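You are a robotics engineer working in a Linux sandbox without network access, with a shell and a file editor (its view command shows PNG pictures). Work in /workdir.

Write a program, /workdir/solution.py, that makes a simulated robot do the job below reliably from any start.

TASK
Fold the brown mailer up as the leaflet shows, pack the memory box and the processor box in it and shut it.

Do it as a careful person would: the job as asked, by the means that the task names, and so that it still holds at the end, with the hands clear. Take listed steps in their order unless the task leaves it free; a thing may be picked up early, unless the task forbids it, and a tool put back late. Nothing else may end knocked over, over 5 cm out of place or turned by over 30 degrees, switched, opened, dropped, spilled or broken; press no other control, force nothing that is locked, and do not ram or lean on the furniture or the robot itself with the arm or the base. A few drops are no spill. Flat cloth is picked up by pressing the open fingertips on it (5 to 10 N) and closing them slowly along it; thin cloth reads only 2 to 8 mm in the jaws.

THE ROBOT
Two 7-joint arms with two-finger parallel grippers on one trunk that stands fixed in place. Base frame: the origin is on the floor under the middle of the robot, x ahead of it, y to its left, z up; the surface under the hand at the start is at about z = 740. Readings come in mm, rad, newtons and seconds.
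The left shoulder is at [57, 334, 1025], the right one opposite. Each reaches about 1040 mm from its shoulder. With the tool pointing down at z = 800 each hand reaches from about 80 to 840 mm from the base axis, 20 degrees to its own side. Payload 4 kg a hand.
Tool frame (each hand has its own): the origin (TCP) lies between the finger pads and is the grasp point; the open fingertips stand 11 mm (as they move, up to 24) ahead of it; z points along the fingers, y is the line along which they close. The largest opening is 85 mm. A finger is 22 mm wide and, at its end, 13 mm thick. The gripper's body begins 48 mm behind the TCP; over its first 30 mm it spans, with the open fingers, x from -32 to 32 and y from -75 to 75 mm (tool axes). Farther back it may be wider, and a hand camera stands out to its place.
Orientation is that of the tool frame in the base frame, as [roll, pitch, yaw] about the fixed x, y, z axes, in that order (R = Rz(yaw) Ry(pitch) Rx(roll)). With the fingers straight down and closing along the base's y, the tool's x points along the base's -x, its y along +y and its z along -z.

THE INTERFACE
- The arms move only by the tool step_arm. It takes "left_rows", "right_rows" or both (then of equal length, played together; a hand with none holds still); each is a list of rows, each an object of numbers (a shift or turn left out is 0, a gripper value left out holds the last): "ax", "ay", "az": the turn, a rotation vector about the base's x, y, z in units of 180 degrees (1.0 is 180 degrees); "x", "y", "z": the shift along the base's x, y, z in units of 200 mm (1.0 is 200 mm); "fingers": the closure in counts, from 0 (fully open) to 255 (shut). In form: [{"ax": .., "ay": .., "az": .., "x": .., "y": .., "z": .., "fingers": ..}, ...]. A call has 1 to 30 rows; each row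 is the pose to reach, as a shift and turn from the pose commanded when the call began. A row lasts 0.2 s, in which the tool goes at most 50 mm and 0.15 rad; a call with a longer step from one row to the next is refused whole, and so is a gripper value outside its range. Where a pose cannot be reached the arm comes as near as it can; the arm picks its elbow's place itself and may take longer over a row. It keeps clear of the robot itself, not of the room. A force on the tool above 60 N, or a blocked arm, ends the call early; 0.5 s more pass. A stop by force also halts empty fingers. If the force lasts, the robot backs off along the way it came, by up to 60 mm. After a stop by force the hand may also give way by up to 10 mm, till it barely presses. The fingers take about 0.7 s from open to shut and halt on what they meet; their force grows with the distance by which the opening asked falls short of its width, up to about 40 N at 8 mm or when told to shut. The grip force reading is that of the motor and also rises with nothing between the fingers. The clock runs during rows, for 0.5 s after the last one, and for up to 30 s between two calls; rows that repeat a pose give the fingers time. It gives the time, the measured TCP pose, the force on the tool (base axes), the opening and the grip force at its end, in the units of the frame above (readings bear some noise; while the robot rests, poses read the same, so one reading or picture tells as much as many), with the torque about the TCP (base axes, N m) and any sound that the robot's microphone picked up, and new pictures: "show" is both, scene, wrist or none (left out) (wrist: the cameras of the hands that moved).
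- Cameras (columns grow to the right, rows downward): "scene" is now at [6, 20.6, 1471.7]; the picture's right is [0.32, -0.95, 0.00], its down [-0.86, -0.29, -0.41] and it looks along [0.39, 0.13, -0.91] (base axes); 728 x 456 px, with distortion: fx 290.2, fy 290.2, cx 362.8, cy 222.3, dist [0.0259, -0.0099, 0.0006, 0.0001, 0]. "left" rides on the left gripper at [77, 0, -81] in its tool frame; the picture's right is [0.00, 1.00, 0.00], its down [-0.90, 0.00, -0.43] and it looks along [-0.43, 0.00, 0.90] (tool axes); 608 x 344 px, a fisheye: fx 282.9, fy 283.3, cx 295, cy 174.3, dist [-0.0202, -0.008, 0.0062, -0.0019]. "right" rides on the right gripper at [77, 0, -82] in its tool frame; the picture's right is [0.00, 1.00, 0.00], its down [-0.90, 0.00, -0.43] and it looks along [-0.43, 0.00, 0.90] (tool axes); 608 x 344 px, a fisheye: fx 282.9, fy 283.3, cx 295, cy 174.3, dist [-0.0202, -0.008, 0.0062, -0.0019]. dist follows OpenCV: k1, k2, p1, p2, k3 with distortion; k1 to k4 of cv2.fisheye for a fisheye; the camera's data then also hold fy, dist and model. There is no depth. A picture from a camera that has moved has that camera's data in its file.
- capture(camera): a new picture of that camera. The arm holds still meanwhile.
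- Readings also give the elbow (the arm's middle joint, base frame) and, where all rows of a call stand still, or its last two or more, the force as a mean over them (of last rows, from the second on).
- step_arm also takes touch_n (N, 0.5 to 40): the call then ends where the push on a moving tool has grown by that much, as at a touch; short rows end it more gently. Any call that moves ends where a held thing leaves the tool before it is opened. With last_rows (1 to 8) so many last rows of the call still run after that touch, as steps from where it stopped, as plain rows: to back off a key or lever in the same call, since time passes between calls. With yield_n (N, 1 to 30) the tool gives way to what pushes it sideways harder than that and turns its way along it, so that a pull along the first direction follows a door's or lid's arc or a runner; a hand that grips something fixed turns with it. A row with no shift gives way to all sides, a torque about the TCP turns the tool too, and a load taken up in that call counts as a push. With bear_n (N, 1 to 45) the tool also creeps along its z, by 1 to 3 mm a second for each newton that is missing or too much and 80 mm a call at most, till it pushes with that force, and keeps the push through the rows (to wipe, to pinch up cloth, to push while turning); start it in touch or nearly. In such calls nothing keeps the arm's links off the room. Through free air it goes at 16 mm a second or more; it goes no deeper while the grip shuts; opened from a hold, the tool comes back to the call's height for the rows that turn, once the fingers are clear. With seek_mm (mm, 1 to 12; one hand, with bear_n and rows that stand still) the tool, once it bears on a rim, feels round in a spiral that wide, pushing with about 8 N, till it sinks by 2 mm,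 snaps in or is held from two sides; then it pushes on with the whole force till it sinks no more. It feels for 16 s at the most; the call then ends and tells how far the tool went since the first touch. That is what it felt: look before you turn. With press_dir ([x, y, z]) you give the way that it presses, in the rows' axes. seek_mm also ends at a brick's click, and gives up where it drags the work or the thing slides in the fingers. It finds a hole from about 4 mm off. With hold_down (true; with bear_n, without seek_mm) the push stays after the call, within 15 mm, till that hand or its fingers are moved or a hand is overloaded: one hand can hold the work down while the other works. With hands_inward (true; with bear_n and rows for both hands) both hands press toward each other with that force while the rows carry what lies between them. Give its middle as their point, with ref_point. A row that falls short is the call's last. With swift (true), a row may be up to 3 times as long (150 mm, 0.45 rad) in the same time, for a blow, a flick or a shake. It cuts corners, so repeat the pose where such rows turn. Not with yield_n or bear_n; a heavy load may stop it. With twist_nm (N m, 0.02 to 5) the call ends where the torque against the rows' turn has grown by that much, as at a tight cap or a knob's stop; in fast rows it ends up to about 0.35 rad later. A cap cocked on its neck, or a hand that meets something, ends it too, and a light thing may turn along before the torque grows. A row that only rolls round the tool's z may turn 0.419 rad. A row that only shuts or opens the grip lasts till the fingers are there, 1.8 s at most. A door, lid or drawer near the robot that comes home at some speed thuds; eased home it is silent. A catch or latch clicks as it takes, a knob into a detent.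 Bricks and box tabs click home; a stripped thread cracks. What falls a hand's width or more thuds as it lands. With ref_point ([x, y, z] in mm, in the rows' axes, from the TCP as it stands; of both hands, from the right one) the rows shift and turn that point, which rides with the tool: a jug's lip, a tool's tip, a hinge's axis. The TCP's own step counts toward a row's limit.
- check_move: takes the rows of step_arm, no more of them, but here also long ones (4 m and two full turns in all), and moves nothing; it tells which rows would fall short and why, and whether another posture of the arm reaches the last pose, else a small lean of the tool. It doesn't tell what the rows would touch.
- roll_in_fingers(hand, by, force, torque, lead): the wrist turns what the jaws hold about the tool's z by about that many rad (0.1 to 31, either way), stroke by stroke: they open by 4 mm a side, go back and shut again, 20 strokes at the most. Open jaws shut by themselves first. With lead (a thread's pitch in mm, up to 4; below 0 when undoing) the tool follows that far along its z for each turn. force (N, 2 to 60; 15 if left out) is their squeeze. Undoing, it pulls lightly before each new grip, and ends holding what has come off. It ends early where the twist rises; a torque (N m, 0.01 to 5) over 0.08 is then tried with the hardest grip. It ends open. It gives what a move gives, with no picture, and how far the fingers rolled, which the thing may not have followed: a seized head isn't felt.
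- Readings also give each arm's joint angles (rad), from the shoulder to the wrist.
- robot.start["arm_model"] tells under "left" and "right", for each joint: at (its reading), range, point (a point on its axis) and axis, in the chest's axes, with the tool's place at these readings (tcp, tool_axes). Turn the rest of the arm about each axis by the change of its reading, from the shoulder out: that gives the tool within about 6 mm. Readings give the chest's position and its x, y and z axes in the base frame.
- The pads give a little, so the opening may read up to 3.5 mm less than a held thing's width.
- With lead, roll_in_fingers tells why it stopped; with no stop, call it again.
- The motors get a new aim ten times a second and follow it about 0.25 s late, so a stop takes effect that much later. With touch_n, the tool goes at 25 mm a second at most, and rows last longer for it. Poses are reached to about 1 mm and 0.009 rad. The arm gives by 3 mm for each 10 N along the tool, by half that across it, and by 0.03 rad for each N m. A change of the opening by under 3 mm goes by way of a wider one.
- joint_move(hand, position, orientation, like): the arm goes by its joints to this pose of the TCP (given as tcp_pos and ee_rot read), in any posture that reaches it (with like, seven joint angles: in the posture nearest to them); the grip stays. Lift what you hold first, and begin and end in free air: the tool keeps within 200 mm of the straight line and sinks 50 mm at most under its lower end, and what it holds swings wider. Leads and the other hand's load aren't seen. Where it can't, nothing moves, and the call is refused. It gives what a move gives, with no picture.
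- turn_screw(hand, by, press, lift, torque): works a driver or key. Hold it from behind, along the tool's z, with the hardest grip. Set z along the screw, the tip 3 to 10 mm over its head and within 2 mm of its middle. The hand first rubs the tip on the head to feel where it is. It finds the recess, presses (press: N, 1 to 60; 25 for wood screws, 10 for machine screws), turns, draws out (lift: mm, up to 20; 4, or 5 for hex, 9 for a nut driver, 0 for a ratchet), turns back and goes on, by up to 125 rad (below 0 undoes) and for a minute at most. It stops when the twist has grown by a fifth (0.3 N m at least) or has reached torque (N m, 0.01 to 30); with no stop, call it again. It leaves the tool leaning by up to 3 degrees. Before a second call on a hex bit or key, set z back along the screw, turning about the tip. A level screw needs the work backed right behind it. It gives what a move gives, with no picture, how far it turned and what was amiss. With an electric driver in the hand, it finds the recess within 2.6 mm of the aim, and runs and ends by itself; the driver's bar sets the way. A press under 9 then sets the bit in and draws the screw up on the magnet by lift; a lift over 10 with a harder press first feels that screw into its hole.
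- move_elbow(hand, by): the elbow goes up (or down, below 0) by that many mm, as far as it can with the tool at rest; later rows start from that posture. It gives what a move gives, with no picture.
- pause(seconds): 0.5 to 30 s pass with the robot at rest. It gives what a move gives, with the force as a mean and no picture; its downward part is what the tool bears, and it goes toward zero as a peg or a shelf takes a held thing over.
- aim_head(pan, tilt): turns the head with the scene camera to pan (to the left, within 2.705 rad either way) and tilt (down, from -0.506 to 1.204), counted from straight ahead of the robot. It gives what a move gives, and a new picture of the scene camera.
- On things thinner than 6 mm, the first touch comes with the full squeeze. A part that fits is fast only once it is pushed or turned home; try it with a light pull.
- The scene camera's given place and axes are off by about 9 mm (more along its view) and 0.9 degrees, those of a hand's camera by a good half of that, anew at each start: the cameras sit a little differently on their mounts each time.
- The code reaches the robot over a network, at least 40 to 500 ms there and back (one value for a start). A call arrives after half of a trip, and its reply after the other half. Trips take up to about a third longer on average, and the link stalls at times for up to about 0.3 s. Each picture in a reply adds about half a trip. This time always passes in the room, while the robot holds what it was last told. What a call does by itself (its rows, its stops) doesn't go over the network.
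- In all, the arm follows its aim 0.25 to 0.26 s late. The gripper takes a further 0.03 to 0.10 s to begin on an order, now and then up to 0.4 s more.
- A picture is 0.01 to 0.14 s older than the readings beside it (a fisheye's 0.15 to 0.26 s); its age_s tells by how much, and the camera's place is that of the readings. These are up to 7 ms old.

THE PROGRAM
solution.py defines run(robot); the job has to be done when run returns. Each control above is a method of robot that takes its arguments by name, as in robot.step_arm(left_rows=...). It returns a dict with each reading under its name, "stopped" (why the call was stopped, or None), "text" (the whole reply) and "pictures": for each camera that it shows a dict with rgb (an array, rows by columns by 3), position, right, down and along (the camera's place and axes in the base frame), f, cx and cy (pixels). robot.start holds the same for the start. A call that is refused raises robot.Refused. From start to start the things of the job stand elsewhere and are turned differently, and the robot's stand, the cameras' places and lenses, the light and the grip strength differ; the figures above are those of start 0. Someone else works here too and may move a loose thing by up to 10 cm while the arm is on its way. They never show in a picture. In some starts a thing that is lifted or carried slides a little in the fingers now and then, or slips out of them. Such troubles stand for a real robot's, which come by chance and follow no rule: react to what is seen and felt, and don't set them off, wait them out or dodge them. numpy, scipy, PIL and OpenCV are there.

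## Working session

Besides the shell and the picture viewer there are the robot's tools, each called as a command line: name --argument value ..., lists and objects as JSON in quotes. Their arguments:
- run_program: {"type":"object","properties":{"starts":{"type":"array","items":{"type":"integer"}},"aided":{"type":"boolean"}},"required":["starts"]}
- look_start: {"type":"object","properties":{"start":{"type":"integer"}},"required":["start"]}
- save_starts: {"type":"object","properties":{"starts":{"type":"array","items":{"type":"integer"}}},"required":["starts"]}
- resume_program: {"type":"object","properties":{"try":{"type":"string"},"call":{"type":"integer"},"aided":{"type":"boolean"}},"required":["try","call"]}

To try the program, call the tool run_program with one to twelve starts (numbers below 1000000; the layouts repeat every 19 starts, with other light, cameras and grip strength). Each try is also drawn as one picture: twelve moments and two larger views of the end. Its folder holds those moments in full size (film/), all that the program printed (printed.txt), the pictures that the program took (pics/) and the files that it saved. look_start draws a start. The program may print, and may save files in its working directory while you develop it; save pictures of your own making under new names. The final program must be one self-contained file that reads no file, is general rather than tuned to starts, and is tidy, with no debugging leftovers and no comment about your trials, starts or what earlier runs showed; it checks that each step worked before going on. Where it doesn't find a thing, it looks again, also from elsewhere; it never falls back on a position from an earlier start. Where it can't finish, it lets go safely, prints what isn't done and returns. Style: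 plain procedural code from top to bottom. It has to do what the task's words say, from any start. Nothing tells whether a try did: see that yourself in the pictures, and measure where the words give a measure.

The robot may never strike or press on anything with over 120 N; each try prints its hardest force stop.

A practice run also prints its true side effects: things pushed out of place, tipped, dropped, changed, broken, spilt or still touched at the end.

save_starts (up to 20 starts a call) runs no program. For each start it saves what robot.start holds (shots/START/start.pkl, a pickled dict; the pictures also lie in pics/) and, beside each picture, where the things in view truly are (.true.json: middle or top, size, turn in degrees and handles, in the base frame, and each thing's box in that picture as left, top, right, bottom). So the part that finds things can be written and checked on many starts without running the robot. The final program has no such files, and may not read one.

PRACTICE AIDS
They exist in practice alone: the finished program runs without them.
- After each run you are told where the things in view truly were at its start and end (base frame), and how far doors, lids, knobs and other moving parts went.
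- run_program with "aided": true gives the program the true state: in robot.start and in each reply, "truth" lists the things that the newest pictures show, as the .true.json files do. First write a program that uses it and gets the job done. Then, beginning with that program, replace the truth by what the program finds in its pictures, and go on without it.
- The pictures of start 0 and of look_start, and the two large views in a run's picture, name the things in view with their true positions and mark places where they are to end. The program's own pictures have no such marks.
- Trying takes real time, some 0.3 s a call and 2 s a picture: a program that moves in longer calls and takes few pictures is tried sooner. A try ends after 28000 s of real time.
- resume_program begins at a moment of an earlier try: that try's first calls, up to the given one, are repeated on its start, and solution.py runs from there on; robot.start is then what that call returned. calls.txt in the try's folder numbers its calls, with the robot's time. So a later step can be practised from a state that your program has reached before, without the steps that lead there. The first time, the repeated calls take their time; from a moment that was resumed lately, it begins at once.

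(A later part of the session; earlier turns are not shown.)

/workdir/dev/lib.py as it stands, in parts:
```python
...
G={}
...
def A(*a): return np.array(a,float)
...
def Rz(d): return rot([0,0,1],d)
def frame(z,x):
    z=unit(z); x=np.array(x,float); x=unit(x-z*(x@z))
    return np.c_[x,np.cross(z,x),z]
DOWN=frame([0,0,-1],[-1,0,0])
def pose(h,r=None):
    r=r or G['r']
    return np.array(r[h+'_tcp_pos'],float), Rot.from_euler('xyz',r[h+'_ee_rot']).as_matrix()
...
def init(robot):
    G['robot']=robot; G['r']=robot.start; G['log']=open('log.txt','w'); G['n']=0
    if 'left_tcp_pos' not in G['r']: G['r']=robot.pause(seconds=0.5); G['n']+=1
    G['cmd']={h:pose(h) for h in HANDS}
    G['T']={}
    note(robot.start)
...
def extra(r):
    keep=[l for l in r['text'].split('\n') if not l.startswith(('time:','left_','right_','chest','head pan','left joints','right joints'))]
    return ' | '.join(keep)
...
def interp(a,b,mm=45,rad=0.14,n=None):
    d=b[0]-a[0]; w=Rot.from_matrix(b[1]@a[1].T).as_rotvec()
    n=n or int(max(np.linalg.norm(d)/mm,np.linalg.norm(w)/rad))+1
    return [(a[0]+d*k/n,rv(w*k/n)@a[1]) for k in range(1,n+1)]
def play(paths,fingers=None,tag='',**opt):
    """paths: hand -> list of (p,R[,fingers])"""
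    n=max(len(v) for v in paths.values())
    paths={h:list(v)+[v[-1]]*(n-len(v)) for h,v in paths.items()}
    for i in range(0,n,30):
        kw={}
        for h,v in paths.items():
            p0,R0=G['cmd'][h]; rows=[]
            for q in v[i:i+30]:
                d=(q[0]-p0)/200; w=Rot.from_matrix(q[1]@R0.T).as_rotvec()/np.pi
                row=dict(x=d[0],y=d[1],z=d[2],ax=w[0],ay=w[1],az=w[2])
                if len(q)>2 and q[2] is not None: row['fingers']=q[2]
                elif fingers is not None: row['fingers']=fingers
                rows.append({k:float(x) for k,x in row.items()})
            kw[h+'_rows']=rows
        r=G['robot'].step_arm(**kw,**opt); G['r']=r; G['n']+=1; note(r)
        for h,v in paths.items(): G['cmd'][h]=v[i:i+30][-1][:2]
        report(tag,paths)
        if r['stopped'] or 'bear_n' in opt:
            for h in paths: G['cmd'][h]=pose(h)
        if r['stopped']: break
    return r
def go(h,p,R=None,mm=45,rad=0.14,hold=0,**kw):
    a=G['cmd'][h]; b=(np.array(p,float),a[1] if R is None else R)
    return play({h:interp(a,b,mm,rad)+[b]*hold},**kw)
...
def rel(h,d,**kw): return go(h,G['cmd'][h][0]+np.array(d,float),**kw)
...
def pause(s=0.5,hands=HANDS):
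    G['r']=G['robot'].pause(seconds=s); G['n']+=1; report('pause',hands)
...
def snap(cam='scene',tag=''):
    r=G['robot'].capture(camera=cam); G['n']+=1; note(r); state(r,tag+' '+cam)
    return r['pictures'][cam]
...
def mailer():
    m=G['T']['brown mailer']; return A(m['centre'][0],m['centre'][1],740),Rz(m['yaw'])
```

```bash
cd /workdir; cat >> dev/lib.py <<'EOF'
TIP=23.9
def W(u,v,w):
    o,R=G['M']; return o+R@A(u,v,w)
def D(u,v,w): return G['M'][1]@A(u,v,w)
def tcp(tip,R,off=(0,0,TIP)): return np.array(tip,float)-R@np.array(off,float)
def remail():
    snap('scene'); G['M']=mailer()
EOF
cat > solution.py <<'EOF'
import sys; sys.path.insert(0,'/workdir/dev')
from lib import *
def run(robot):
    init(robot)
    robot.aim_head(pan=-0.1,tilt=1.1); G['n']+=1
    G['M']=mailer()
    h='right'
    R=Rz(35)@DOWN
    go(h,W(0,0,100),R,fingers=0)
    go(h,W(0,0,20))
    go(h,W(0,0,5),mm=3,touch_n=3,tag='touch')
    a=G['cmd'][h]; b=(A(350,-60,a[0][2]),DOWN)
    play({h:[a]*4+interp(a,b,mm=8,rad=0.06)+[b]*2},bear_n=10,tag='drag')
    rel(h,[0,-150,150])
    remail()
    # hold with left
    Rl=frame(D(0.5,0,-1),D(0,1,0))
    go('left',tcp(W(-50,20,80),Rl),Rl,fingers=255)
    go('left',tcp(W(-50,20,12),Rl))
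    go('left',tcp(W(-50,20,-5),Rl),mm=3,touch_n=3,tag='touch')
    play({'left':[G['cmd']['left']]*4},bear_n=15,hold_down=True,tag='hold')
    Rr=frame([0,0,-1],D(0,-1,0))
    go(h,tcp(W(40,-106.3-11-5,60),Rr),Rr,fingers=255)
    go(h,tcp(W(40,-106.3-11-5,8),Rr))
    rel(h,[0,0,-14],mm=2,touch_n=2,tag='table')
    rel(h,D(0,12,0.3),mm=1,touch_n=3,tag='edge')
    pause()
    snap('right')
    a=G['cmd'][h]
    play({h:[a]*3+[(a[0]+D(0,0,k),a[1]) for k in range(1,16)]},bear_n=4,press_dir=list(D(0,1,0)),tag='lift')
    pause()
    snap('right'); snap('scene')
EOF
```

```text
(no output)
```

run_program --starts '[0]' --aided true

```text
start 0: the program ran to its end; ended at 32 s after 21 calls; force stops 0; side effects: none; picture: runs/004_start0/film.png
truly, at the start (base frame, mm): brown mailer middle [383.0, -87.0, 741.0], turned -55.0 degrees; memory box middle [308.0, 270.0, 748.0], turned -96.0 degrees; brown mailer inside top [386.0, -84.0, 742.0], turned -55.0 degrees; processor box middle [418.0, 173.0, 748.0], turned 90.0 degrees; brown mailer right back ear middle [507.0, -128.0, 741.0], turned to 0.0 degrees (shut 90.0, open 0.0); brown mailer right wall top middle [466.0, -204.0, 741.0], turned to -0.0 degrees (shut 90.0, open 0.0); brown mailer right inner wall middle [483.0, -228.0, 741.0], turned to -0.0 degrees (shut 90.0, open 0.0); brown mailer right outer wall middle [448.0, -180.0, 741.0], turned to -0.0 degrees (shut 90.0, open 0.0); brown mailer right lid wing middle [568.0, -75.0, 741.0], turned to 0.0 degrees (shut 90.0, open 0.0); brown mailer right front ear middle [380.0, -217.0, 741.0], turned to -0.0 degrees (shut 90.0, open 0.0); brown mailer back wall middle [447.0, -41.0, 741.0], turned to -0.0 degrees (shut 90.0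, open 0.0); brown mailer lid middle [511.0, 4.0, 741.0], turned to -0.0 degrees (shut 90.0, open 0.0); brown mailer front wall middle [318.0, -132.0, 741.0], turned to 0.0 degrees (shut 90.0, open 0.0); key switch middle [439.0, 424.0, 756.0], turned -90.0 degrees; rubber stamp middle [635.0, 265.0, 779.0], turned -100.0 degrees; key switch middle [395.0, 424.0, 756.0], turned -90.0 degrees
truly, at the end (base frame, mm): brown mailer middle [359.0, -73.0, 741.0], turned -64.0 degrees; memory box middle [308.0, 270.0, 748.0], turned -96.0 degrees; brown mailer inside top [362.0, -72.0, 742.0], turned -64.0 degrees; processor box middle [418.0, 173.0, 748.0], turned 90.0 degrees; brown mailer left back ear middle [382.0, 56.0, 741.0], turned to 0.3 degrees (shut 90.0, open 0.0); brown mailer front wall middle [288.0, -108.0, 741.0], turned to 0.2 degrees (shut 90.0, open 0.0); brown mailer right front ear middle [336.0, -202.0, 741.0], turned to 0.0 degrees (shut 90.0, open 0.0); brown mailer left outer wall middle [309.0, 29.0, 741.0], turned to -0.0 degrees (shut 90.0, open 0.0); brown mailer left lid wing middle [458.0, 84.0, 741.0], turned to 0.2 degrees (shut 90.0, open 0.0); brown mailer left wall top middle [295.0, 56.0, 741.0], turned to 0.0 degrees (shut 90.0, open 0.0); brown mailer back wall middle [430.0, -39.0, 741.0], turned to -0.0 degrees (shut 90.0, open 0.0); brown mailer left inner wall middle [282.0, 83.0, 741.0], turned to 0.0 degrees (shut 90.0, open 0.0); brown mailer right outer wall middle [409.0, -176.0, 741.0], turned to 0.2 degrees (shut 90.0, open 0.0); brown mailer lid middle [500.0, -4.0, 741.0], turned to 0.0 degrees (shut 90.0, open 0.0); brown mailer right wall top middle [422.0, -203.0, 741.0], turned to -0.0 degrees (shut 90.0, open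 0.0); brown mailer left front ear middle [243.0, -12.0, 741.0], turned to 0.0 degrees (shut 90.0, open 0.0)
truly, parts that move: brown mailer right back ear turns from 90 (shut) to 0 (open) degrees: 0 at the start, 0 to 0 on the way, 0 at the end; brown mailer right wall top turns from 90 (shut) to 0 (open) degrees: -0 at the start, -0 to -0 on the way, -0 at the end; brown mailer right inner wall turns from 90 (shut) to 0 (open) degrees: -0 at the start, -0 to -0 on the way, -0 at the end; brown mailer right outer wall turns from 90 (shut) to 0 (open) degrees: -0 at the start, -0 to 0.2 on the way, 0.2 at the end; brown mailer right lid wing turns from 90 (shut) to 0 (open) degrees: 0 at the start, 0 to 0 on the way, 0 at the end; brown mailer right front ear turns from 90 (shut) to 0 (open) degrees: -0 at the start, -0 to -0 on the way, 0 at the end; brown mailer back wall turns from 90 (shut) to 0 (open) degrees: -0 at the start, -0 to -0 on the way, -0 at the end; brown mailer lid turns from 90 (shut) to 0 (open) degrees: -0 at the start, -0 to -0 on the way, 0 at the end
```

```bash
cd /workdir; cat > dev/l.sh <<'EOF'
#!/bin/bash
d=$(ls -d /workdir/runs/*/ | tail -1); echo $d $(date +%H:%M)
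sed -e 's/the force on the tool changed by as much as was asked; the commanded pose now lies on the row.s line, as far along as the tool got/TOUCH/' $d/log.txt
EOF
chmod +x dev/l.sh; dev/l.sh
```

```text
/workdir/runs/004_start0/ 08:21
[2] 3.1  R p[383.1 -88.6 842.2] e[ 0.1 -1.6  2.2] a[0.1 0.1 0.1] F[ 0.8 -1.1 -0.3] g85.1 
[3] 4.0  R p[382.1 -86.7 759.3] e[-0.9  0.3 -0.7] a[ 0.   0.3 -0. ] F[-0.3 -0.5 -0.8] g85.1 
[4] 5.6 touch R p[382.7 -86.5 752.8] e[-0.3  0.5  7.8] a[ 0.   0.1 -0. ] F[-0.4  0.5  0.8] g85.1 stopped in row 5 (right hand): TOUCH
[5] 9.6 drag R p[353.4 -60.3 751.9] e[ 3.4 -0.3 -0.9] a[-0.2 -0.5  0.3] F[ 3.  -1.9 10.6] g86.0 
[6] 11.1  R p[ 350.  -210.1  896.8] e[-3.4  0.2 -5.1] a[ 0.5  0.2 -0.1] F[ 0.2 -0.3  0.2] g85.3 
[7] SEEN  scene: ([355.0, -75.0, 741.0], -64.0, 0) F=0 B=0 Lid=-0 Lfe=0 Lbe=0 Low=-0 Rfe=0 Rbe=0 Row=0 Rwt=-0 Riw=-0 Rwg=0
[8] 15.6  L p[375.6  56.5 888.7] e[29.2 68.2 47.3] a[-2.2  8.5 35.5] F[ 0.5 -0.7  1.1] g0.1 left hand out of reach, approached as far as the arm can: row 16 (row 16: joint 7 at its end (1 is at the shoulder); short by 14.0 mm and 0.105 rad)
[9] 16.5  L p[373.3  56.9 819. ] e[26.9 68.6 45.6] a[-2.2  8.5 35.6] F[-0.6  0.   0.1] g0.1 
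[10] 18.3 touch L p[374.6  56.7 802.6] e[28.2 68.4 46.2] a[-2.1  8.6 35.6] F[-0.2 -0.5 -0.3] g0.1 
[11] 19.6 hold L p[380.6  50.7 784.5] e[34.2 62.4 28.1] a[-2.2  8.6 35.6] F[ 0.5  0.7 -0.5] g0.1 
[12] 21.0  R p[ 257.3 -164.1  817.3] e[-5.3  0.5 -6.6] a[-0.3  0.4 -0.1] F[-0.7  0.4  0.3] g0.0 
[13] 22.0  R p[ 258.9 -165.8  766.7] e[-3.7 -1.2 -5.2] a[-0.2  0.6 -0.3] F[-0.6 -0.1  0.5] g0.0 
[14] 23.4 table R p[ 259.3 -164.9  763.9] e[-3.3 -0.3  6. ] a[-0.2  0.5 -0.3] F[0.1 1.3 0.6] g0.0 stopped in row 4 (right hand): TOUCH
[15] 25.4 edge R p[ 263.9 -163.   764. ] e[-6.2 -3.4 -0.2] a[0. 0. 0.] F[0.1 1.  0. ] g0.0 stopped in row 7 (right hand): TOUCH
[16] 26.4 pause L p[385.   46.9 770.6] e[  4.4  -3.8 -13.9] a[ 0.  -0.1  0. ] F[-0.1  0.2  0.2] g0.1 R p[ 263.8 -163.1  764. ] e[-0.1 -0.1  0. ] a[0. 0. 0.] F[0.1 0.2 0.4] g0.0 
[17] SEEN  right: ([355.0, -75.0, 741.0], -64.0, 0) F=0 B=0 Lid=-0 Lfe=0 Lbe=0 Low=-0 Lwt=0 Liw=0 Lwg=0 Rfe=0 Row=0 Rwt=-0
[18] 30.7 lift R p[ 290.  -150.8  778.5] e[26.1 12.2 -0.5] a[0. 0. 0.] F[0.  0.5 0.1] g0.0 
[19] 31.7 pause L p[385.   46.9 770.6] e[  4.4  -3.8 -13.9] a[ 0.  -0.1  0. ] F[ 0.2  0.4 -0.3] g0.1 R p[ 289.8 -150.8  778.4] e[-0.2  0.  -0.1] a[0. 0. 0.] F[0.2 0.5 0.3] g0.0 
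[20] SEEN  right: ([359.0, -73.0, 741.0], -64.0, 0) F=0 B=-0 Lid=0 Lfe=0 Lbe=0 Low=-0 Lwt=0 Liw=0 Lwg=0 Rfe=0 Row=0 Rwt=-0
[21] SEEN  scene: ([359.0, -73.0, 741.0], -64.0, 0) F=0 B=-0 Lid=0 Lfe=0 Lbe=0 Low=-0 Lwt=0 Liw=0 Lwg=0 Rfe=0 Row=0 Rwt=-0
```

```bash
cd /workdir; cat > dev/m.py <<'EOF'
#!/usr/bin/env python3
"""montage: m.py [run] [-c cols] [-s scale] [-crop l,t,r,b] patterns..."""
import sys,glob,os
from PIL import Image, ImageDraw
a=sys.argv[1:]; cols=2; sc=1; crop=None; run=sorted(glob.glob('/workdir/runs/*/'))[-1]; pats=[]; out='/workdir/tmp/a.png'
while a:
    x=a.pop(0)
    if x=='-c': cols=int(a.pop(0))
    elif x=='-s': sc=float(a.pop(0))
    elif x=='-o': out='/workdir/tmp/'+a.pop(0)+'.png'
    elif x=='-r': run=glob.glob('/workdir/runs/*'+a.pop(0)+'_*/')[0]
    elif x=='-crop': crop=tuple(int(v) for v in a.pop(0).split(','))
    else: pats.append(x)
fs=[]
for p in pats: fs+=sorted(glob.glob(run+'pics/*'+p+'*.png')) if '/' not in p else sorted(glob.glob(run+p+'*.png'))
fs=[f for f in fs if '/000_' not in f]
ims=[]
for f in fs:
    im=Image.open(f).convert('RGB')
    if crop: im=im.crop(crop)
    im=im.resize((int(im.width*sc),int(im.height*sc)),Image.LANCZOS); ImageDraw.Draw(im).text((3,3),os.path.basename(f),fill=(255,255,0)); ims.append(im)
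w=max(i.width for i in ims); h=max(i.height for i in ims); cols=min(cols,len(ims))
M=Image.new('RGB',(w*cols,h*((len(ims)+cols-1)//cols)))
for k,i in enumerate(ims): M.paste(i,((k%cols)*w,(k//cols)*h))
M.save(out); print([os.path.basename(f) for f in fs],M.size)
EOF
chmod +x dev/m.py; dev/m.py right
```

```text
['020_right.png', '024_right.png'] (1216, 344)
```

View /workdir/tmp/a.png

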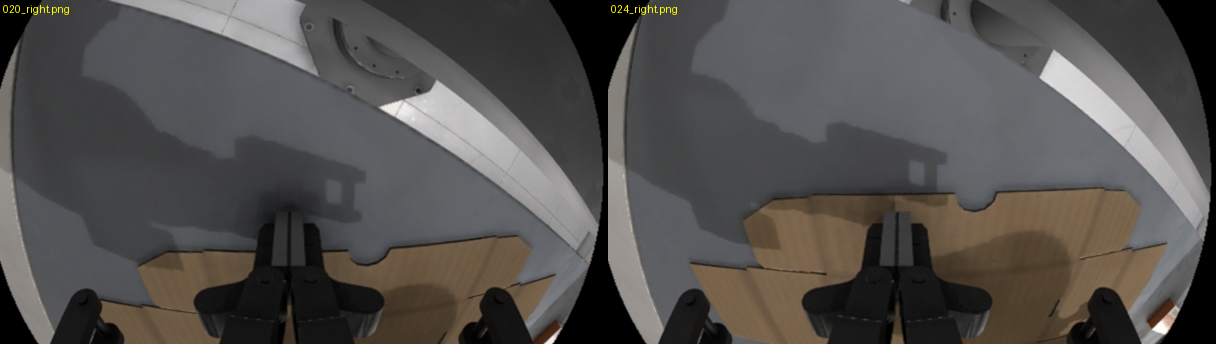

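```bash
cd /workdir; cat > solution.py <<'EOF'
import sys; sys.path.insert(0,'/workdir/dev')
from lib import *
def run(robot):
    init(robot)
    robot.aim_head(pan=-0.1,tilt=1.1); G['n']+=1
    G['M']=mailer()
    h='right'
    R=Rz(35)@DOWN
    go(h,W(0,0,100),R,fingers=0,hold=1)
    go(h,W(0,0,20),hold=1)
    go(h,W(0,0,5),mm=3,touch_n=3,tag='touch')
    a=G['cmd'][h]; b=(A(350,-60,a[0][2]),DOWN)
    play({h:[a]*6},bear_n=25,tag='press')
    a=G['cmd'][h]; b=(A(350,-60,a[0][2]),DOWN)
    play({h:interp(a,b,mm=8,rad=0.06)+[b]*2},bear_n=25,tag='drag')
    rel(h,[0,0,30]); rel(h,[0,-150,120])
    remail()
    # hold with left
    Rl=frame(D(0.3,0,-1),D(-1,0,0))
    go('left',tcp(W(-50,20,80),Rl),Rl,fingers=255)
    go('left',tcp(W(-50,20,12),Rl))
    go('left',tcp(W(-50,20,-5),Rl),mm=3,touch_n=3,tag='touch')
    play({'left':[G['cmd']['left']]*4},bear_n=20,hold_down=True,tag='hold')
    Rr=frame([0,0,-1],D(0,-1,0))
    go(h,tcp(W(40,-106.3-11-5,60),Rr),Rr,fingers=255)
    go(h,tcp(W(40,-106.3-11-5,8),Rr),hold=1)
    rel(h,[0,0,-14],mm=2,touch_n=2,tag='table')
    rel(h,D(0,12,0.3),mm=1,touch_n=3,tag='edge')
    pause()
    a=G['cmd'][h]
    play({h:[a]*3+[(a[0]+D(0,0,k),a[1]) for k in range(1,16)]},bear_n=4,press_dir=list(D(0,1,0)),tag='lift')
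    pause()
    snap('right'); snap('left')
EOF
```

```text
(no output)
```

run_program --starts '[0]' --aided true

```text
start 0: the program ran to its end; ended at 31 s after 22 calls; force stops 1, the hardest at 60 N; side effects: mailer is still touched; picture: runs/005_start0/film.png
truly, at the start (base frame, mm): brown mailer middle [383.0, -87.0, 741.0], turned -55.0 degrees; memory box middle [308.0, 270.0, 748.0], turned -96.0 degrees; brown mailer inside top [386.0, -84.0, 742.0], turned -55.0 degrees; processor box middle [418.0, 173.0, 748.0], turned 90.0 degrees; brown mailer right back ear middle [507.0, -128.0, 741.0], turned to 0.0 degrees (shut 90.0, open 0.0); brown mailer right wall top middle [466.0, -204.0, 741.0], turned to -0.0 degrees (shut 90.0, open 0.0); brown mailer right inner wall middle [483.0, -228.0, 741.0], turned to -0.0 degrees (shut 90.0, open 0.0); brown mailer right outer wall middle [448.0, -180.0, 741.0], turned to -0.0 degrees (shut 90.0, open 0.0); brown mailer right lid wing middle [568.0, -75.0, 741.0], turned to 0.0 degrees (shut 90.0, open 0.0); brown mailer right front ear middle [380.0, -217.0, 741.0], turned to -0.0 degrees (shut 90.0, open 0.0); brown mailer back wall middle [447.0, -41.0, 741.0], turned to -0.0 degrees (shut 90.0, open 0.0); brown mailer lid middle [511.0, 4.0, 741.0], turned to -0.0 degrees (shut 90.0, open 0.0); brown mailer front wall middle [318.0, -132.0, 741.0], turned to 0.0 degrees (shut 90.0, open 0.0); key switch middle [439.0, 424.0, 756.0], turned -90.0 degrees; rubber stamp middle [635.0, 265.0, 779.0], turned -100.0 degrees; key switch middle [395.0, 424.0, 756.0], turned -90.0 degrees
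truly, at the end (base frame, mm): brown mailer middle [384.0, -87.0, 741.0], turned -54.0 degrees; memory box middle [308.0, 270.0, 748.0], turned -96.0 degrees; brown mailer inside top [387.0, -85.0, 742.0], turned -54.0 degrees; processor box middle [418.0, 173.0, 748.0], turned 90.0 degrees; brown mailer front wall middle [320.0, -133.0, 741.0], turned to 0.2 degrees (shut 90.0, open 0.0); brown mailer left outer wall middle [317.0, 5.0, 741.0], turned to 0.1 degrees (shut 90.0, open 0.0); brown mailer right front ear middle [383.0, -218.0, 741.0], turned to 0.0 degrees (shut 90.0, open 0.0); brown mailer left back ear middle [385.0, 43.0, 741.0], turned to 0.1 degrees (shut 90.0, open 0.0); brown mailer back wall middle [448.0, -41.0, 741.0], turned to 0.0 degrees (shut 90.0, open 0.0); brown mailer left wall top middle [299.0, 30.0, 741.0], turned to -0.0 degrees (shut 90.0, open 0.0); brown mailer left front ear middle [259.0, -47.0, 741.0], turned to 0.1 degrees (shut 90.0, open 0.0); brown mailer left inner wall middle [282.0, 53.0, 741.0], turned to -0.0 degrees (shut 90.0, open 0.0); brown mailer right outer wall middle [451.0, -180.0, 741.0], turned to 0.1 degrees (shut 90.0, open 0.0); brown mailer left lid wing middle [454.0, 85.0, 741.0], turned to 0.1 degrees (shut 90.0, open 0.0); brown mailer lid middle [511.0, 5.0, 741.0], turned to -0.0 degrees (shut 90.0, open 0.0); brown mailer right wall top middle [468.0, -204.0, 741.0], turned to -0.0 degrees (shut 90.0, open 0.0)
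truly, parts that move: brown mailer right back ear turns from 90 (shut) to 0 (open) degrees: 0 at the start, 0 to 0 on the way, 0 at the end; brown mailer right wall top turns from 90 (shut) to 0 (open) degrees: -0 at the start, -0 to -0 on the way, -0 at the end; brown mailer right inner wall turns from 90 (shut) to 0 (open) degrees: -0 at the start, -0 to -0 on the way, -0 at the end; brown mailer right outer wall turns from 90 (shut) to 0 (open) degrees: -0 at the start, -0 to 0.3 on the way, 0.1 at the end; brown mailer right lid wing turns from 90 (shut) to 0 (open) degrees: 0 at the start, 0 to 0 on the way, 0 at the end; brown mailer right front ear turns from 90 (shut) to 0 (open) degrees: -0 at the start, -0 to -0 on the way, 0 at the end; brown mailer back wall turns from 90 (shut) to 0 (open) degrees: -0 at the start, -0 to -0 on the way, 0 at the end; brown mailer lid turns from 90 (shut) to 0 (open) degrees: -0 at the start, -0 to -0 on the way, -0 at the end
```

```bash
cd /workdir; dev/l.sh; dev/m.py right left
```

```text
/workdir/runs/005_start0/ 08:23
[2] 3.2  R p[383.  -88.8 841.7] e[ 0.  -1.8  1.7] a[0.  0.1 0.3] F[ 0.3 -0.5 -0.4] g85.1 
[3] 4.4  R p[382.4 -86.4 759.3] e[-0.6  0.6 -0.7] a[0.1 0.2 0.2] F[-0.2  0.2 -0.7] g85.1 
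[4] 5.9 touch R p[382.8 -86.1 752.9] e[-0.2  0.9  7.9] a[0.  0.1 0.2] F[-0.4  0.7  0.4] g85.1 stopped in row 5 (right hand): TOUCH
[5] 7.6 press R p[382.6 -86.1 752.3] e[-0.2  0.  -0.6] a[ 0.2 -0.2 -0.1] F[-4.6 -3.6 26.3] g85.5 
[6] 8.6 drag R p[382.9 -85.5 753. ] e[ 32.9 -25.5   0.7] a[-0.  -0.6 33.6] F[-0.5 -0.9  1.4] g85.1 stops so far: 1, the hardest at 60 N | stopped in row 3 (right hand): the force on the tool passed its limit at 60 N (the readings are from after the stop); the commanded pose is now the measured one
[7] 9.4  R p[381.8 -84.4 782. ] e[-1.1  1.1 -1. ] a[ 0.  -0.  -0.1] F[0.  0.5 0.4] g85.1 stops so far: 1, the hardest at 60 N
[8] 10.9  R p[ 384.9 -237.2  902.3] e[ 2.  -1.7 -0.7] a[ 0.1 -0.1 -0. ] F[-0.4 -0.4  0. ] g85.1 stops so far: 1, the hardest at 60 N
[9] SEEN  scene: ([382.0, -87.0, 741.0], -55.0, 0) F=1 B=-0 Lid=0 Lfe=0 Low=0 Rfe=0 Rbe=0 Row=0 Rwt=-0 Riw=-0 Rwg=0
[10] 14.1  L p[367.2 -31.  842.1] e[ 1.4 -2.1 -0.8] a[0.1 0.1 0.1] F[ 0.2 -0.5 -0.2] g0.0 stops so far: 1, the hardest at 60 N
[11] 15.9  L p[365.7 -30.5 776.1] e[-0.1 -1.6  1.2] a[0.1 0.1 0.1] F[ 0.5  0.7 -0.5] g0.0 stops so far: 1, the hardest at 60 N
[12] 17.3 touch L p[364.6 -30.2 768. ] e[-1.2 -1.3 10.1] a[0.1 0.1 0.1] F[-0.2  0.3  0.1] g0.0 stops so far: 1, the hardest at 60 N | stopped in row 4 (left hand): TOUCH
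[13] 18.7 hold L p[365.3 -30.4 767.6] e[ 0.7 -0.2 -0.4] a[ 0.2 -0.  -0.1] F[-4.6  6.8 20.5] g0.0 stops so far: 1, the hardest at 60 N
[14] 20.6  R p[ 307.8 -193.5  822.9] e[ 3.  -3.6 -1. ] a[-0.  -0.1 -0.2] F[-0.6  0.2  0.4] g0.0 stops so far: 1, the hardest at 60 N
[15] 21.8  R p[ 308.1 -192.2  773.1] e[ 3.3 -2.3  1.2] a[-0.  -0.1 -0.2] F[ 0.8  0.6 -0.2] g0.0 stops so far: 1, the hardest at 60 N
[16] 23.6 table R p[ 307.3 -191.6  763.9] e[ 2.5 -1.7  6. ] a[-0.  -0.1 -0.2] F[0.1 0.3 0.4] g0.0 stops so far: 1, the hardest at 60 N | stopped in row 6 (right hand): TOUCH
[17] 24.9 edge R p[ 308.3 -190.4  764. ] e[-8.8 -5.7 -0.2] a[-0. -0. -0.] F[0.  0.5 0.1] g0.0 stops so far: 1, the hardest at 60 N | stopped in row 4 (right hand): TOUCH
[18] 25.9 pause L p[365.6 -30.9 767.6] e[ 0.3 -0.5  0. ] a[-0.1 -0.1  0.1] F[-4.1  6.3 20.5] g0.0 R p[ 308.3 -190.5  764.1] e[ 0.  -0.1  0.1] a[0. 0. 0.] F[-0.2  0.3  0.1] g0.0 stops so far: 1, the hardest at 60 N
[19] 30.1 lift R p[ 320.  -182.8  778.1] e[11.7  7.6 -0.9] a[0. 0. 0.] F[ 0.4 -0.4  0.5] g0.0 stops so far: 1, the hardest at 60 N
[20] 31.2 pause L p[366.2 -31.4 767.5] e[ 0.9 -1.  -0.1] a[-0.  -0.2  0.1] F[-3.5  4.5 18.2] g0.0 R p[ 320.  -182.8  778.2] e[0.  0.  0.1] a[0. 0. 0.] F[-0.1  0.6  0. ] g0.0 stops so far: 1, the hardest at 60 N
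[21] SEEN  right: ([384.0, -87.0, 741.0], -54.0, 0) F=0 B=0 Lid=-0 Lfe=0 Lbe=0 Low=0 Lwt=-0 Liw=-0 Lwg=0 Rfe=0 Row=0 Rwt=-0
[22] SEEN  left: ([384.0, -87.0, 741.0], -54.0, 0) F=0 B=0 Lid=-0 Lfe=0 Lbe=0 Low=0 Lwt=-0 Liw=-0 Lwg=0 Rfe=0 Row=0 Rwt=-0
['025_right.png', '026_left.png'] (1216, 344)
```

View /workdir/tmp/a.png

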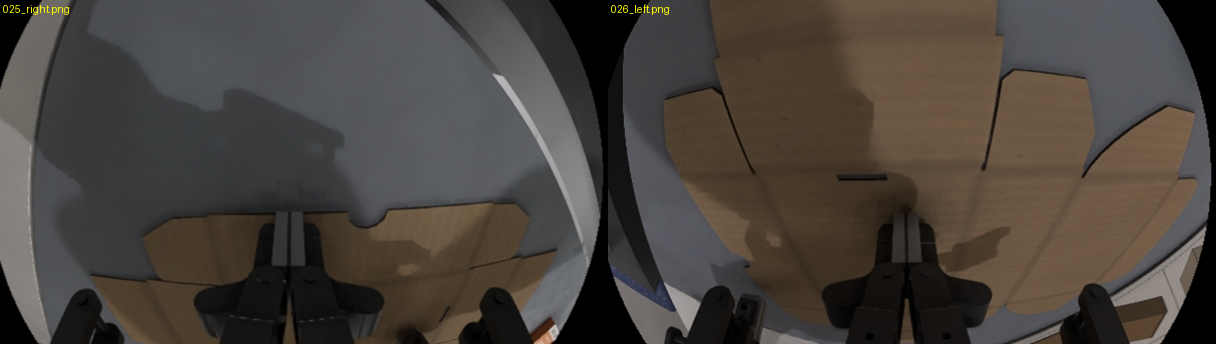

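```bash
cd /workdir; sed -i "s/'left joints','right joints'))/'left joints','right joints','stops so far'))/" dev/lib.py; cat > solution.py <<'EOF'
import sys; sys.path.insert(0,'/workdir/dev')
from lib import *
def run(robot):
    init(robot)
    G['M']=mailer()
    h='right'
    Rr=frame([0,0,-1],D(0,-1,0))
    # friction on the table
    go(h,tcp(A(260,-250,800),Rr),Rr,fingers=255,hold=1)
    go(h,tcp(A(260,-250,748),Rr),hold=1)
    rel(h,[0,0,-14],mm=2,touch_n=2,tag='table')
    rel(h,[0,0,-2.5],hold=2,tag='press')
    for k in range(6): rel(h,D(0,-1.0,0),hold=3,tag='slide table')
    rel(h,[0,0,30])
    go(h,tcp(W(0,0,20),Rr),hold=1)
    rel(h,[0,0,-24],mm=2,touch_n=2,tag='card')
    rel(h,[0,0,-2.5],hold=2,tag='press')
    for k in range(6): rel(h,D(0,1.0,0),hold=3,tag='slide card')
    rel(h,D(0,20.0,0),mm=2,hold=3,tag='slide card')
    snap('right')
    rel(h,[0,0,30]); rel(h,[0,-150,120])
    remail()
    Rl=frame(D(0.3,0,-1),D(-1,0,0))
    go('left',tcp(W(-50,20,80),Rl),Rl,fingers=255)
    go('left',tcp(W(-50,20,12),Rl))
    go('left',tcp(W(-50,20,-5),Rl),mm=3,touch_n=3,tag='touch')
    play({'left':[G['cmd']['left']]*4},bear_n=20,hold_down=True,tag='hold')
    go(h,tcp(W(40,-106.3-11-5,60),Rr),Rr,fingers=255)
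    go(h,tcp(W(40,-106.3-11-5,8),Rr),hold=1)
    rel(h,[0,0,-14],mm=2,touch_n=2,tag='table')
    rel(h,D(0,12,0.1),mm=1,touch_n=3,tag='edge')
    for k in range(3): rel(h,D(0,0.5,0),hold=3,tag='push')
    for k in range(6):
        rel(h,D(0,0.1,1),hold=3,tag='rise'); snap('right')
EOF
```

```text
(no output)
```

run_program --starts '[0]' --aided true

```text
start 0: the program ran to its end; ended at 65 s after 48 calls; force stops 0; side effects: mailer is still touched; picture: runs/006_start0/film.png
truly, at the start (base frame, mm): brown mailer middle [383.0, -87.0, 741.0], turned -55.0 degrees; memory box middle [308.0, 270.0, 748.0], turned -96.0 degrees; brown mailer inside top [386.0, -84.0, 742.0], turned -55.0 degrees; processor box middle [418.0, 173.0, 748.0], turned 90.0 degrees; brown mailer right back ear middle [507.0, -128.0, 741.0], turned to 0.0 degrees (shut 90.0, open 0.0); brown mailer right wall top middle [466.0, -204.0, 741.0], turned to -0.0 degrees (shut 90.0, open 0.0); brown mailer right inner wall middle [483.0, -228.0, 741.0], turned to -0.0 degrees (shut 90.0, open 0.0); brown mailer right outer wall middle [448.0, -180.0, 741.0], turned to -0.0 degrees (shut 90.0, open 0.0); brown mailer right lid wing middle [568.0, -75.0, 741.0], turned to 0.0 degrees (shut 90.0, open 0.0); brown mailer right front ear middle [380.0, -217.0, 741.0], turned to -0.0 degrees (shut 90.0, open 0.0); brown mailer back wall middle [447.0, -41.0, 741.0], turned to -0.0 degrees (shut 90.0, open 0.0); brown mailer lid middle [511.0, 4.0, 741.0], turned to -0.0 degrees (shut 90.0, open 0.0); brown mailer front wall middle [318.0, -132.0, 741.0], turned to 0.0 degrees (shut 90.0, open 0.0); key switch middle [439.0, 424.0, 756.0], turned -90.0 degrees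; rubber stamp middle [635.0, 265.0, 779.0], turned -100.0 degrees; key switch middle [395.0, 424.0, 756.0], turned -90.0 degrees
truly, at the end (base frame, mm): brown mailer middle [383.0, -88.0, 741.0], turned -55.0 degrees; memory box middle [308.0, 270.0, 748.0], turned -96.0 degrees; brown mailer inside top [386.0, -86.0, 742.0], turned -55.0 degrees; processor box middle [418.0, 173.0, 748.0], turned 90.0 degrees; brown mailer left outer wall middle [317.0, 5.0, 741.0], turned to 0.0 degrees (shut 90.0, open 0.0); brown mailer left back ear middle [385.0, 43.0, 741.0], turned to 0.0 degrees (shut 90.0, open 0.0); brown mailer front wall middle [319.0, -133.0, 741.0], turned to 0.0 degrees (shut 90.0, open 0.0); brown mailer back wall middle [448.0, -42.0, 741.0], turned to 0.0 degrees (shut 90.0, open 0.0); brown mailer left wall top middle [300.0, 30.0, 741.0], turned to -0.0 degrees (shut 90.0, open 0.0); brown mailer right front ear middle [381.0, -219.0, 741.0], turned to -0.0 degrees (shut 90.0, open 0.0); brown mailer left front ear middle [259.0, -46.0, 741.0], turned to 0.0 degrees (shut 90.0, open 0.0); brown mailer left inner wall middle [282.0, 54.0, 741.0], turned to -0.0 degrees (shut 90.0, open 0.0); brown mailer right outer wall middle [449.0, -181.0, 741.0], turned to -0.0 degrees (shut 90.0, open 0.0); brown mailer left lid wing middle [455.0, 84.0, 741.0], turned to 0.0 degrees (shut 90.0, open 0.0); brown mailer lid middle [511.0, 3.0, 741.0], turned to -0.0 degrees (shut 90.0, open 0.0); brown mailer right wall top middle [466.0, -206.0, 741.0], turned to -0.0 degrees (shut 90.0, open 0.0)
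truly, parts that move: brown mailer right back ear turns from 90 (shut) to 0 (open) degrees: 0 at the start, 0 to 0 on the way, 0 at the end; brown mailer right wall top turns from 90 (shut) to 0 (open) degrees: -0 at the start, -0 to -0 on the way, -0 at the end; brown mailer right inner wall turns from 90 (shut) to 0 (open) degrees: -0 at the start, -0 to -0 on the way, -0 at the end; brown mailer right outer wall turns from 90 (shut) to 0 (open) degrees: -0 at the start, -0 to -0 on the way, -0 at the end; brown mailer right lid wing turns from 90 (shut) to 0 (open) degrees: 0 at the start, 0 to 0 on the way, 0 at the end; brown mailer right front ear turns from 90 (shut) to 0 (open) degrees: -0 at the start, -0 to -0 on the way, -0 at the end; brown mailer back wall turns from 90 (shut) to 0 (open) degrees: -0 at the start, -0 to -0 on the way, 0 at the end; brown mailer lid turns from 90 (shut) to 0 (open) degrees: -0 at the start, -0 to -0 on the way, -0 at the end
```

```bash
cd /workdir; dev/l.sh | cut -c1-130
```

```text
/workdir/runs/006_start0/ 08:27
[1] 2.2  R p[ 258.2 -250.5  824.7] e[-1.8 -0.5  0.8] a[ 0.3 -0.1  0.1] F[ 0.1 -1.6  0.3] g0.0 
[2] 3.7  R p[ 258.7 -250.1  812.5] e[-1.3 -0.1 40.6] a[0.1 0.1 0.2] F[ 0.7 -0.3  0. ] g0.0 right hand out of reach, approached as 
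[3] 6.0 table R p[ 261.5 -249.6  800.2] e[ 1.5  0.4 42.3] a[0.  0.5 0.2] F[ 1.2  0.1 -0.5] g0.0 
[4] 7.3 press R p[ 261.3 -248.9  797.5] e[ 1.3  1.1 42.1] a[-0.1  0.4  0.2] F[ 0.9 -0.1  0.1] g0.0 
[5] 8.1 slide table R p[ 261.4 -248.9  797.5] e[ 2.2  1.7 42.1] a[-0.1  0.4  0.2] F[ 0.3 -0.2 -0.2] g0.0 right hand out of reach, 
[6] 9.4 slide table R p[ 261.9 -250.   796.5] e[ 3.5  1.1 41.1] a[-0.1  0.4  0.2] F[-0.5 -0.3 -0.2] g0.0 
[7] 10.9 slide table R p[ 261.3 -251.2  796.8] e[ 3.8  0.5 41.4] a[-0.1  0.4  0.2] F[0.5 0.5 0.2] g0.0 
[8] 12.4 slide table R p[ 261.2 -251.   797.6] e[ 4.5  1.3 42.2] a[-0.2  1.   0.2] F[ 0.1 -0.1 -0.2] g0.0 
[9] 14.0 slide table R p[ 260.3 -251.6  797.9] e[ 4.4  1.3 42.5] a[-0.2  1.   0.2] F[-0.5 -0.6  0.4] g0.0 
[10] 15.5 slide table R p[ 260.3 -251.6  797.9] e[ 5.2  1.8 42.5] a[-0.2  1.   0.2] F[ 0.1  0.7 -0.6] g0.0 
[11] 16.2  R p[ 258.8 -253.2  827.6] e[ 3.7  0.2 42.2] a[0.  0.4 0.1] F[ 0.3  0.6 -0.9] g0.0 
[12] 18.0  R p[386.2 -86.4 824.4] e[ 3.2  0.6 40.5] a[-0.1  0.5  0.2] F[0.2 0.9 0.3] g0.0 
[13] 21.1 card R p[386.1 -86.1 802.2] e[ 3.1  0.9 42.3] a[-0.1  0.5  0.2] F[ 0.4  0.3 -0.6] g0.0 
[14] 22.3 press R p[386.6 -86.  799.9] e[ 3.6  1.  42.5] a[-0.1  0.4  0.2] F[ 0.4 -0.2 -0.1] g0.0 
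[15] 23.7 slide card R p[387.3 -84.8 800.1] e[ 3.5  1.6 42.7] a[-0.1  0.4  0.2] F[-0.3  0.2  0.1] g0.0 
[16] 25.0 slide card R p[387.3 -84.8 800.2] e[ 2.7  1.1 42.8] a[-0.1  0.4  0.2] F[0.  0.5 0.1] g0.0 
[17] 26.4 slide card R p[388.3 -84.4 799.3] e[ 2.8  0.9 41.9] a[-0.1  0.4  0.2] F[-0.2  0.3  0.1] g0.0 
[18] 27.8 slide card R p[389.  -83.3 799.2] e[ 2.7  1.4 41.8] a[-0.1  0.4  0.2] F[-0.4 -0.3 -0.9] g0.0 
[19] 29.1 slide card R p[390.3 -82.6 799.1] e[ 3.2  1.5 41.7] a[-0.1  0.4  0.2] F[0.4 1.  0.3] g0.0 
[20] 30.5 slide card R p[390.9 -81.4 799.1] e[ 3.   2.2 41.7] a[-0.1  0.4  0.2] F[0.2 0.6 0.3] g0.0 
[21] 33.8 slide card R p[407.2 -70.6 799.6] e[ 2.9  1.5 42.2] a[-0.1  0.4  0.1] F[ 0.8 -0.2 -0.3] g0.0 
[22] SEEN  right: ([383.0, -87.0, 741.0], -55.0, 0) F=0 B=-0 Lid=-0 Lfe=-0 Lbe=0 Low=-0 Lwt=-0 Rfe=-0 Rbe=0 Row=-0 Rwt=-0 Rwg=0
[23] 34.7  R p[408.1 -71.  827.7] e[ 3.8  1.1 40.3] a[-0.1  0.4  0.1] F[ 0.1 -0.2  0.1] g0.0 
[24] 36.2  R p[ 407.8 -220.8  950. ] e[ 3.5  1.3 42.6] a[0.1 0.4 0.2] F[ 0.6  0.4 -0.5] g0.0 
[25] SEEN  scene: ([383.0, -87.0, 741.0], -55.0, 0) F=0 B=-0 Lfe=-0 Low=-0 Rfe=-0 Rbe=0 Row=-0 Rwt=-0 Riw=-0 Rwg=0
[26] 39.5  L p[368.2 -28.2 844.7] e[1.4 0.7 1.8] a[ 0.   0.2 -0.2] F[-0.4 -0.9 -0.8] g0.2 
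[27] 41.2  L p[369.  -28.1 774. ] e[ 2.2  0.8 -0.9] a[ 0.   0.2 -0.2] F[-0.6  0.2  0. ] g0.2 
[28] 42.5 touch L p[367.9 -28.5 768. ] e[ 1.1  0.4 10.1] a[ 0.   0.2 -0.2] F[-0.1 -0.3  0.4] g0.2 stopped in row 4 (left hand): TO
[29] 43.9 hold L p[367.9 -29.2 767.4] e[ 0.  -0.7 -0.6] a[ 0.3 -0.4  0. ] F[-3.2  7.1 19. ] g0.2 
[30] 45.8  R p[ 309.  -187.5  867.4] e[ 3.2  2.4 43.5] a[-0.1  0.4  0.2] F[-0.3  0.4  0.6] g0.0 
[31] 47.0  R p[ 309.2 -187.7  814.3] e[ 3.4  2.2 42.4] a[-0.1  0.5  0.1] F[-0.1 -0.4 -0.5] g0.0 
[32] 49.2 table R p[ 310.7 -189.   799.6] e[ 4.9  0.9 41.7] a[-0.1  0.4  0.1] F[-1.  -0.6 -0.5] g0.0 
[33] 52.3 edge R p[ 320.1 -182.1  800.3] e[ 4.5  0.9 42.3] a[-0.1  0.5  0.1] F[ 0.9 -0.6 -0.5] g0.0 
[34] 53.7 push R p[ 320.7 -181.8  800.2] e[ 4.7  0.9 42.2] a[-0.1  0.4  0.2] F[0.5 0.  0.8] g0.0 
[35] 55.0 push R p[ 320.7 -181.8  800.3] e[ 4.3  0.7 42.3] a[-0.1  0.4  0.2] F[ 0.4  0.  -0.3] g0.0 
[36] 56.4 push R p[ 321.7 -181.3  800.5] e[ 4.9  0.9 42.5] a[-0.1  0.4  0.1] F[ 0.6 -0.7  0.7] g0.0 
[37] 57.8 rise R p[ 321.3 -181.   801.6] e[ 4.4  1.1 42.6] a[-0.1  0.4  0.1] F[-0.3  0.2  0.2] g0.0 
[38] SEEN  right: ([383.0, -88.0, 741.0], -55.0, 0) F=0 B=0 Lid=-0 Lfe=0 Lbe=0 Low=0 Lwt=-0 Liw=-0 Lwg=-0 Rfe=-0 Row=-0 Rwt=-0
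[39] 59.2 rise R p[ 321.7 -180.2  801.9] e[ 4.7  1.9 41.9] a[-0.1  0.4  0.2] F[ 0.2 -0.1  0.3] g0.0 
[40] SEEN  right: ([383.0, -88.0, 741.0], -55.0, 0) F=0 B=0 Lid=-0 Lfe=0 Lbe=0 Low=0 Lwt=-0 Liw=-0 Lwg=0 Rfe=-0 Row=-0 Rwt=-0
[41] 60.6 rise R p[ 321.6 -180.4  803.1] e[ 4.5  1.6 42.1] a[-0.1  0.4  0.1] F[-0.2  0.   0.8] g0.0 
[42] SEEN  right: ([383.0, -88.0, 741.0], -55.0, 0) F=0 B=0 Lid=-0 Lfe=0 Lbe=0 Low=0 Lwt=-0 Liw=-0 Lwg=0 Rfe=-0 Row=-0 Rwt=-0
[43] 62.1 rise R p[ 322.6 -179.9  804.3] e[ 5.5  2.  42.3] a[-0.1  0.4  0.1] F[-0.3 -0.4 -0.4] g0.0 
[44] SEEN  right: ([383.0, -88.0, 741.0], -55.0, 0) F=0 B=0 Lid=-0 Lfe=0 Lbe=0 Low=0 Lwt=-0 Liw=-0 Lwg=0 Rfe=-0 Row=-0 Rwt=-0
[45] 63.5 rise R p[ 322.5 -179.8  805.5] e[ 5.3  2.1 42.5] a[-0.1  0.4  0.2] F[0.6 0.3 0.7] g0.0 
[46] SEEN  right: ([383.0, -88.0, 741.0], -55.0, 0) F=0 B=0 Lid=-0 Lfe=0 Lbe=0 Low=0 Lwt=-0 Liw=-0 Lwg=0 Rfe=-0 Row=-0 Rwt=-0
[47] 65.0 rise R p[ 322.2 -179.8  806.6] e[ 4.9  2.  42.6] a[-0.1  0.4  0.2] F[-0.2 -0.4 -0.2] g0.0 
[48] SEEN  right: ([383.0, -88.0, 741.0], -55.0, 0) F=0 B=0 Lid=-0 Lfe=0 Lbe=0 Low=0 Lwt=-0 Liw=-0 Lwg=0 Rfe=-0 Row=-0 Rwt=-0
```

```bash
cd /workdir; grep -h 'out of reach' runs/006_start0/log.txt | cut -c100-; python3 - <<'EOF'
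import re
s=open('dev/lib.py').read()
s=s.replace("""        if r['stopped'] or 'bear_n' in opt:
            for h in paths: G['cmd'][h]=pose(h)
""","""        if r['stopped'] or 'bear_n' in opt:
            for h in paths: G['cmd'][h]=pose(h)
        if 'out of reach' in r['text'] or 'kept clear' in r['text']:
            if not G.get('lax'): raise RuntimeError('reach: '+extra(r))
            for h in paths: G['cmd'][h]=pose(h)
""")
open('dev/lib.py','w').write(s)
EOF
sed -i 's/A(260,-250,/A(480,-300,/g' solution.py
```

```text
nd out of reach, approached as far as the arm can: row 1 (row 1: joint 4 at its end (1 is at the shoulder); short by 15.0 mm and 0.0 rad)
 g0.0 right hand out of reach, approached as far as the arm can: row 1 (row 1: joint 4 at its end (1 is at the shoulder); short by 3.0 mm and 0.0 rad)
```

run_program --starts '[0]' --aided true

```text
start 0: the program ran to its end; ended at 61 s after 48 calls; force stops 0; side effects: mailer is still touched; mailer front is still touched; picture: runs/007_start0/film.png
truly, at the start (base frame, mm): brown mailer middle [383.0, -87.0, 741.0], turned -55.0 degrees; memory box middle [308.0, 270.0, 748.0], turned -96.0 degrees; brown mailer inside top [386.0, -84.0, 742.0], turned -55.0 degrees; processor box middle [418.0, 173.0, 748.0], turned 90.0 degrees; brown mailer right back ear middle [507.0, -128.0, 741.0], turned to 0.0 degrees (shut 90.0, open 0.0); brown mailer right wall top middle [466.0, -204.0, 741.0], turned to -0.0 degrees (shut 90.0, open 0.0); brown mailer right inner wall middle [483.0, -228.0, 741.0], turned to -0.0 degrees (shut 90.0, open 0.0); brown mailer right outer wall middle [448.0, -180.0, 741.0], turned to -0.0 degrees (shut 90.0, open 0.0); brown mailer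 right lid wing middle [568.0, -75.0, 741.0], turned to 0.0 degrees (shut 90.0, open 0.0); brown mailer right front ear middle [380.0, -217.0, 741.0], turned to -0.0 degrees (shut 90.0, open 0.0); brown mailer back wall middle [447.0, -41.0, 741.0], turned to -0.0 degrees (shut 90.0, open 0.0); brown mailer lid middle [511.0, 4.0, 741.0], turned to -0.0 degrees (shut 90.0, open 0.0); brown mailer front wall middle [318.0, -132.0, 741.0], turned to 0.0 degrees (shut 90.0, open 0.0); key switch middle [439.0, 424.0, 756.0], turned -90.0 degrees; rubber stamp middle [635.0, 265.0, 779.0], turned -100.0 degrees; key switch middle [395.0, 424.0, 756.0], turned -90.0 degrees
truly, at the end (base frame, mm): brown mailer middle [395.0, -80.0, 741.0], turned -54.0 degrees; memory box middle [308.0, 270.0, 748.0], turned -96.0 degrees; brown mailer inside top [398.0, -78.0, 742.0], turned -54.0 degrees; processor box middle [418.0, 173.0, 748.0], turned 90.0 degrees; brown mailer front wall middle [331.0, -126.0, 743.0], turned to 5.1 degrees (shut 90.0, open 0.0); brown mailer left outer wall middle [328.0, 12.0, 741.0], turned to 0.0 degrees (shut 90.0, open 0.0); brown mailer left back ear middle [396.0, 50.0, 741.0], turned to 0.0 degrees (shut 90.0, open 0.0); brown mailer right front ear middle [393.0, -211.0, 743.0], turned to 0.0 degrees (shut 90.0, open 0.0); brown mailer back wall middle [459.0, -34.0, 741.0], turned to 0.0 degrees (shut 90.0, open 0.0); brown mailer left wall top middle [311.0, 37.0, 741.0], turned to -0.0 degrees (shut 90.0, open 0.0); brown mailer left front ear middle [270.0, -40.0, 743.0], turned to 0.0 degrees (shut 90.0, open 0.0); brown mailer left inner wall middle [293.0, 61.0, 741.0], turned to -0.0 degrees (shut 90.0, open 0.0); brown mailer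 right outer wall middle [461.0, -173.0, 741.0], turned to 0.1 degrees (shut 90.0, open 0.0); brown mailer left lid wing middle [466.0, 91.0, 741.0], turned to 0.0 degrees (shut 90.0, open 0.0); brown mailer lid middle [522.0, 11.0, 741.0], turned to -0.0 degrees (shut 90.0, open 0.0); brown mailer right wall top middle [479.0, -198.0, 741.0], turned to -0.0 degrees (shut 90.0, open 0.0)
truly, parts that move: brown mailer right back ear turns from 90 (shut) to 0 (open) degrees: 0 at the start, 0 to 0 on the way, 0 at the end; brown mailer right wall top turns from 90 (shut) to 0 (open) degrees: -0 at the start, -0 to -0 on the way, -0 at the end; brown mailer right inner wall turns from 90 (shut) to 0 (open) degrees: -0 at the start, -0 to -0 on the way, -0 at the end; brown mailer right outer wall turns from 90 (shut) to 0 (open) degrees: -0 at the start, -0 to 0.1 on the way, 0.1 at the end; brown mailer right lid wing turns from 90 (shut) to 0 (open) degrees: 0 at the start, 0 to 0 on the way, 0 at the end; brown mailer right front ear turns from 90 (shut) to 0 (open) degrees: -0 at the start, -0 to -0 on the way, 0 at the end; brown mailer back wall turns from 90 (shut) to 0 (open) degrees: -0 at the start, -0 to -0 on the way, 0 at the end; brown mailer lid turns from 90 (shut) to 0 (open) degrees: -0 at the start, -0 to -0 on the way, -0 at the end
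```

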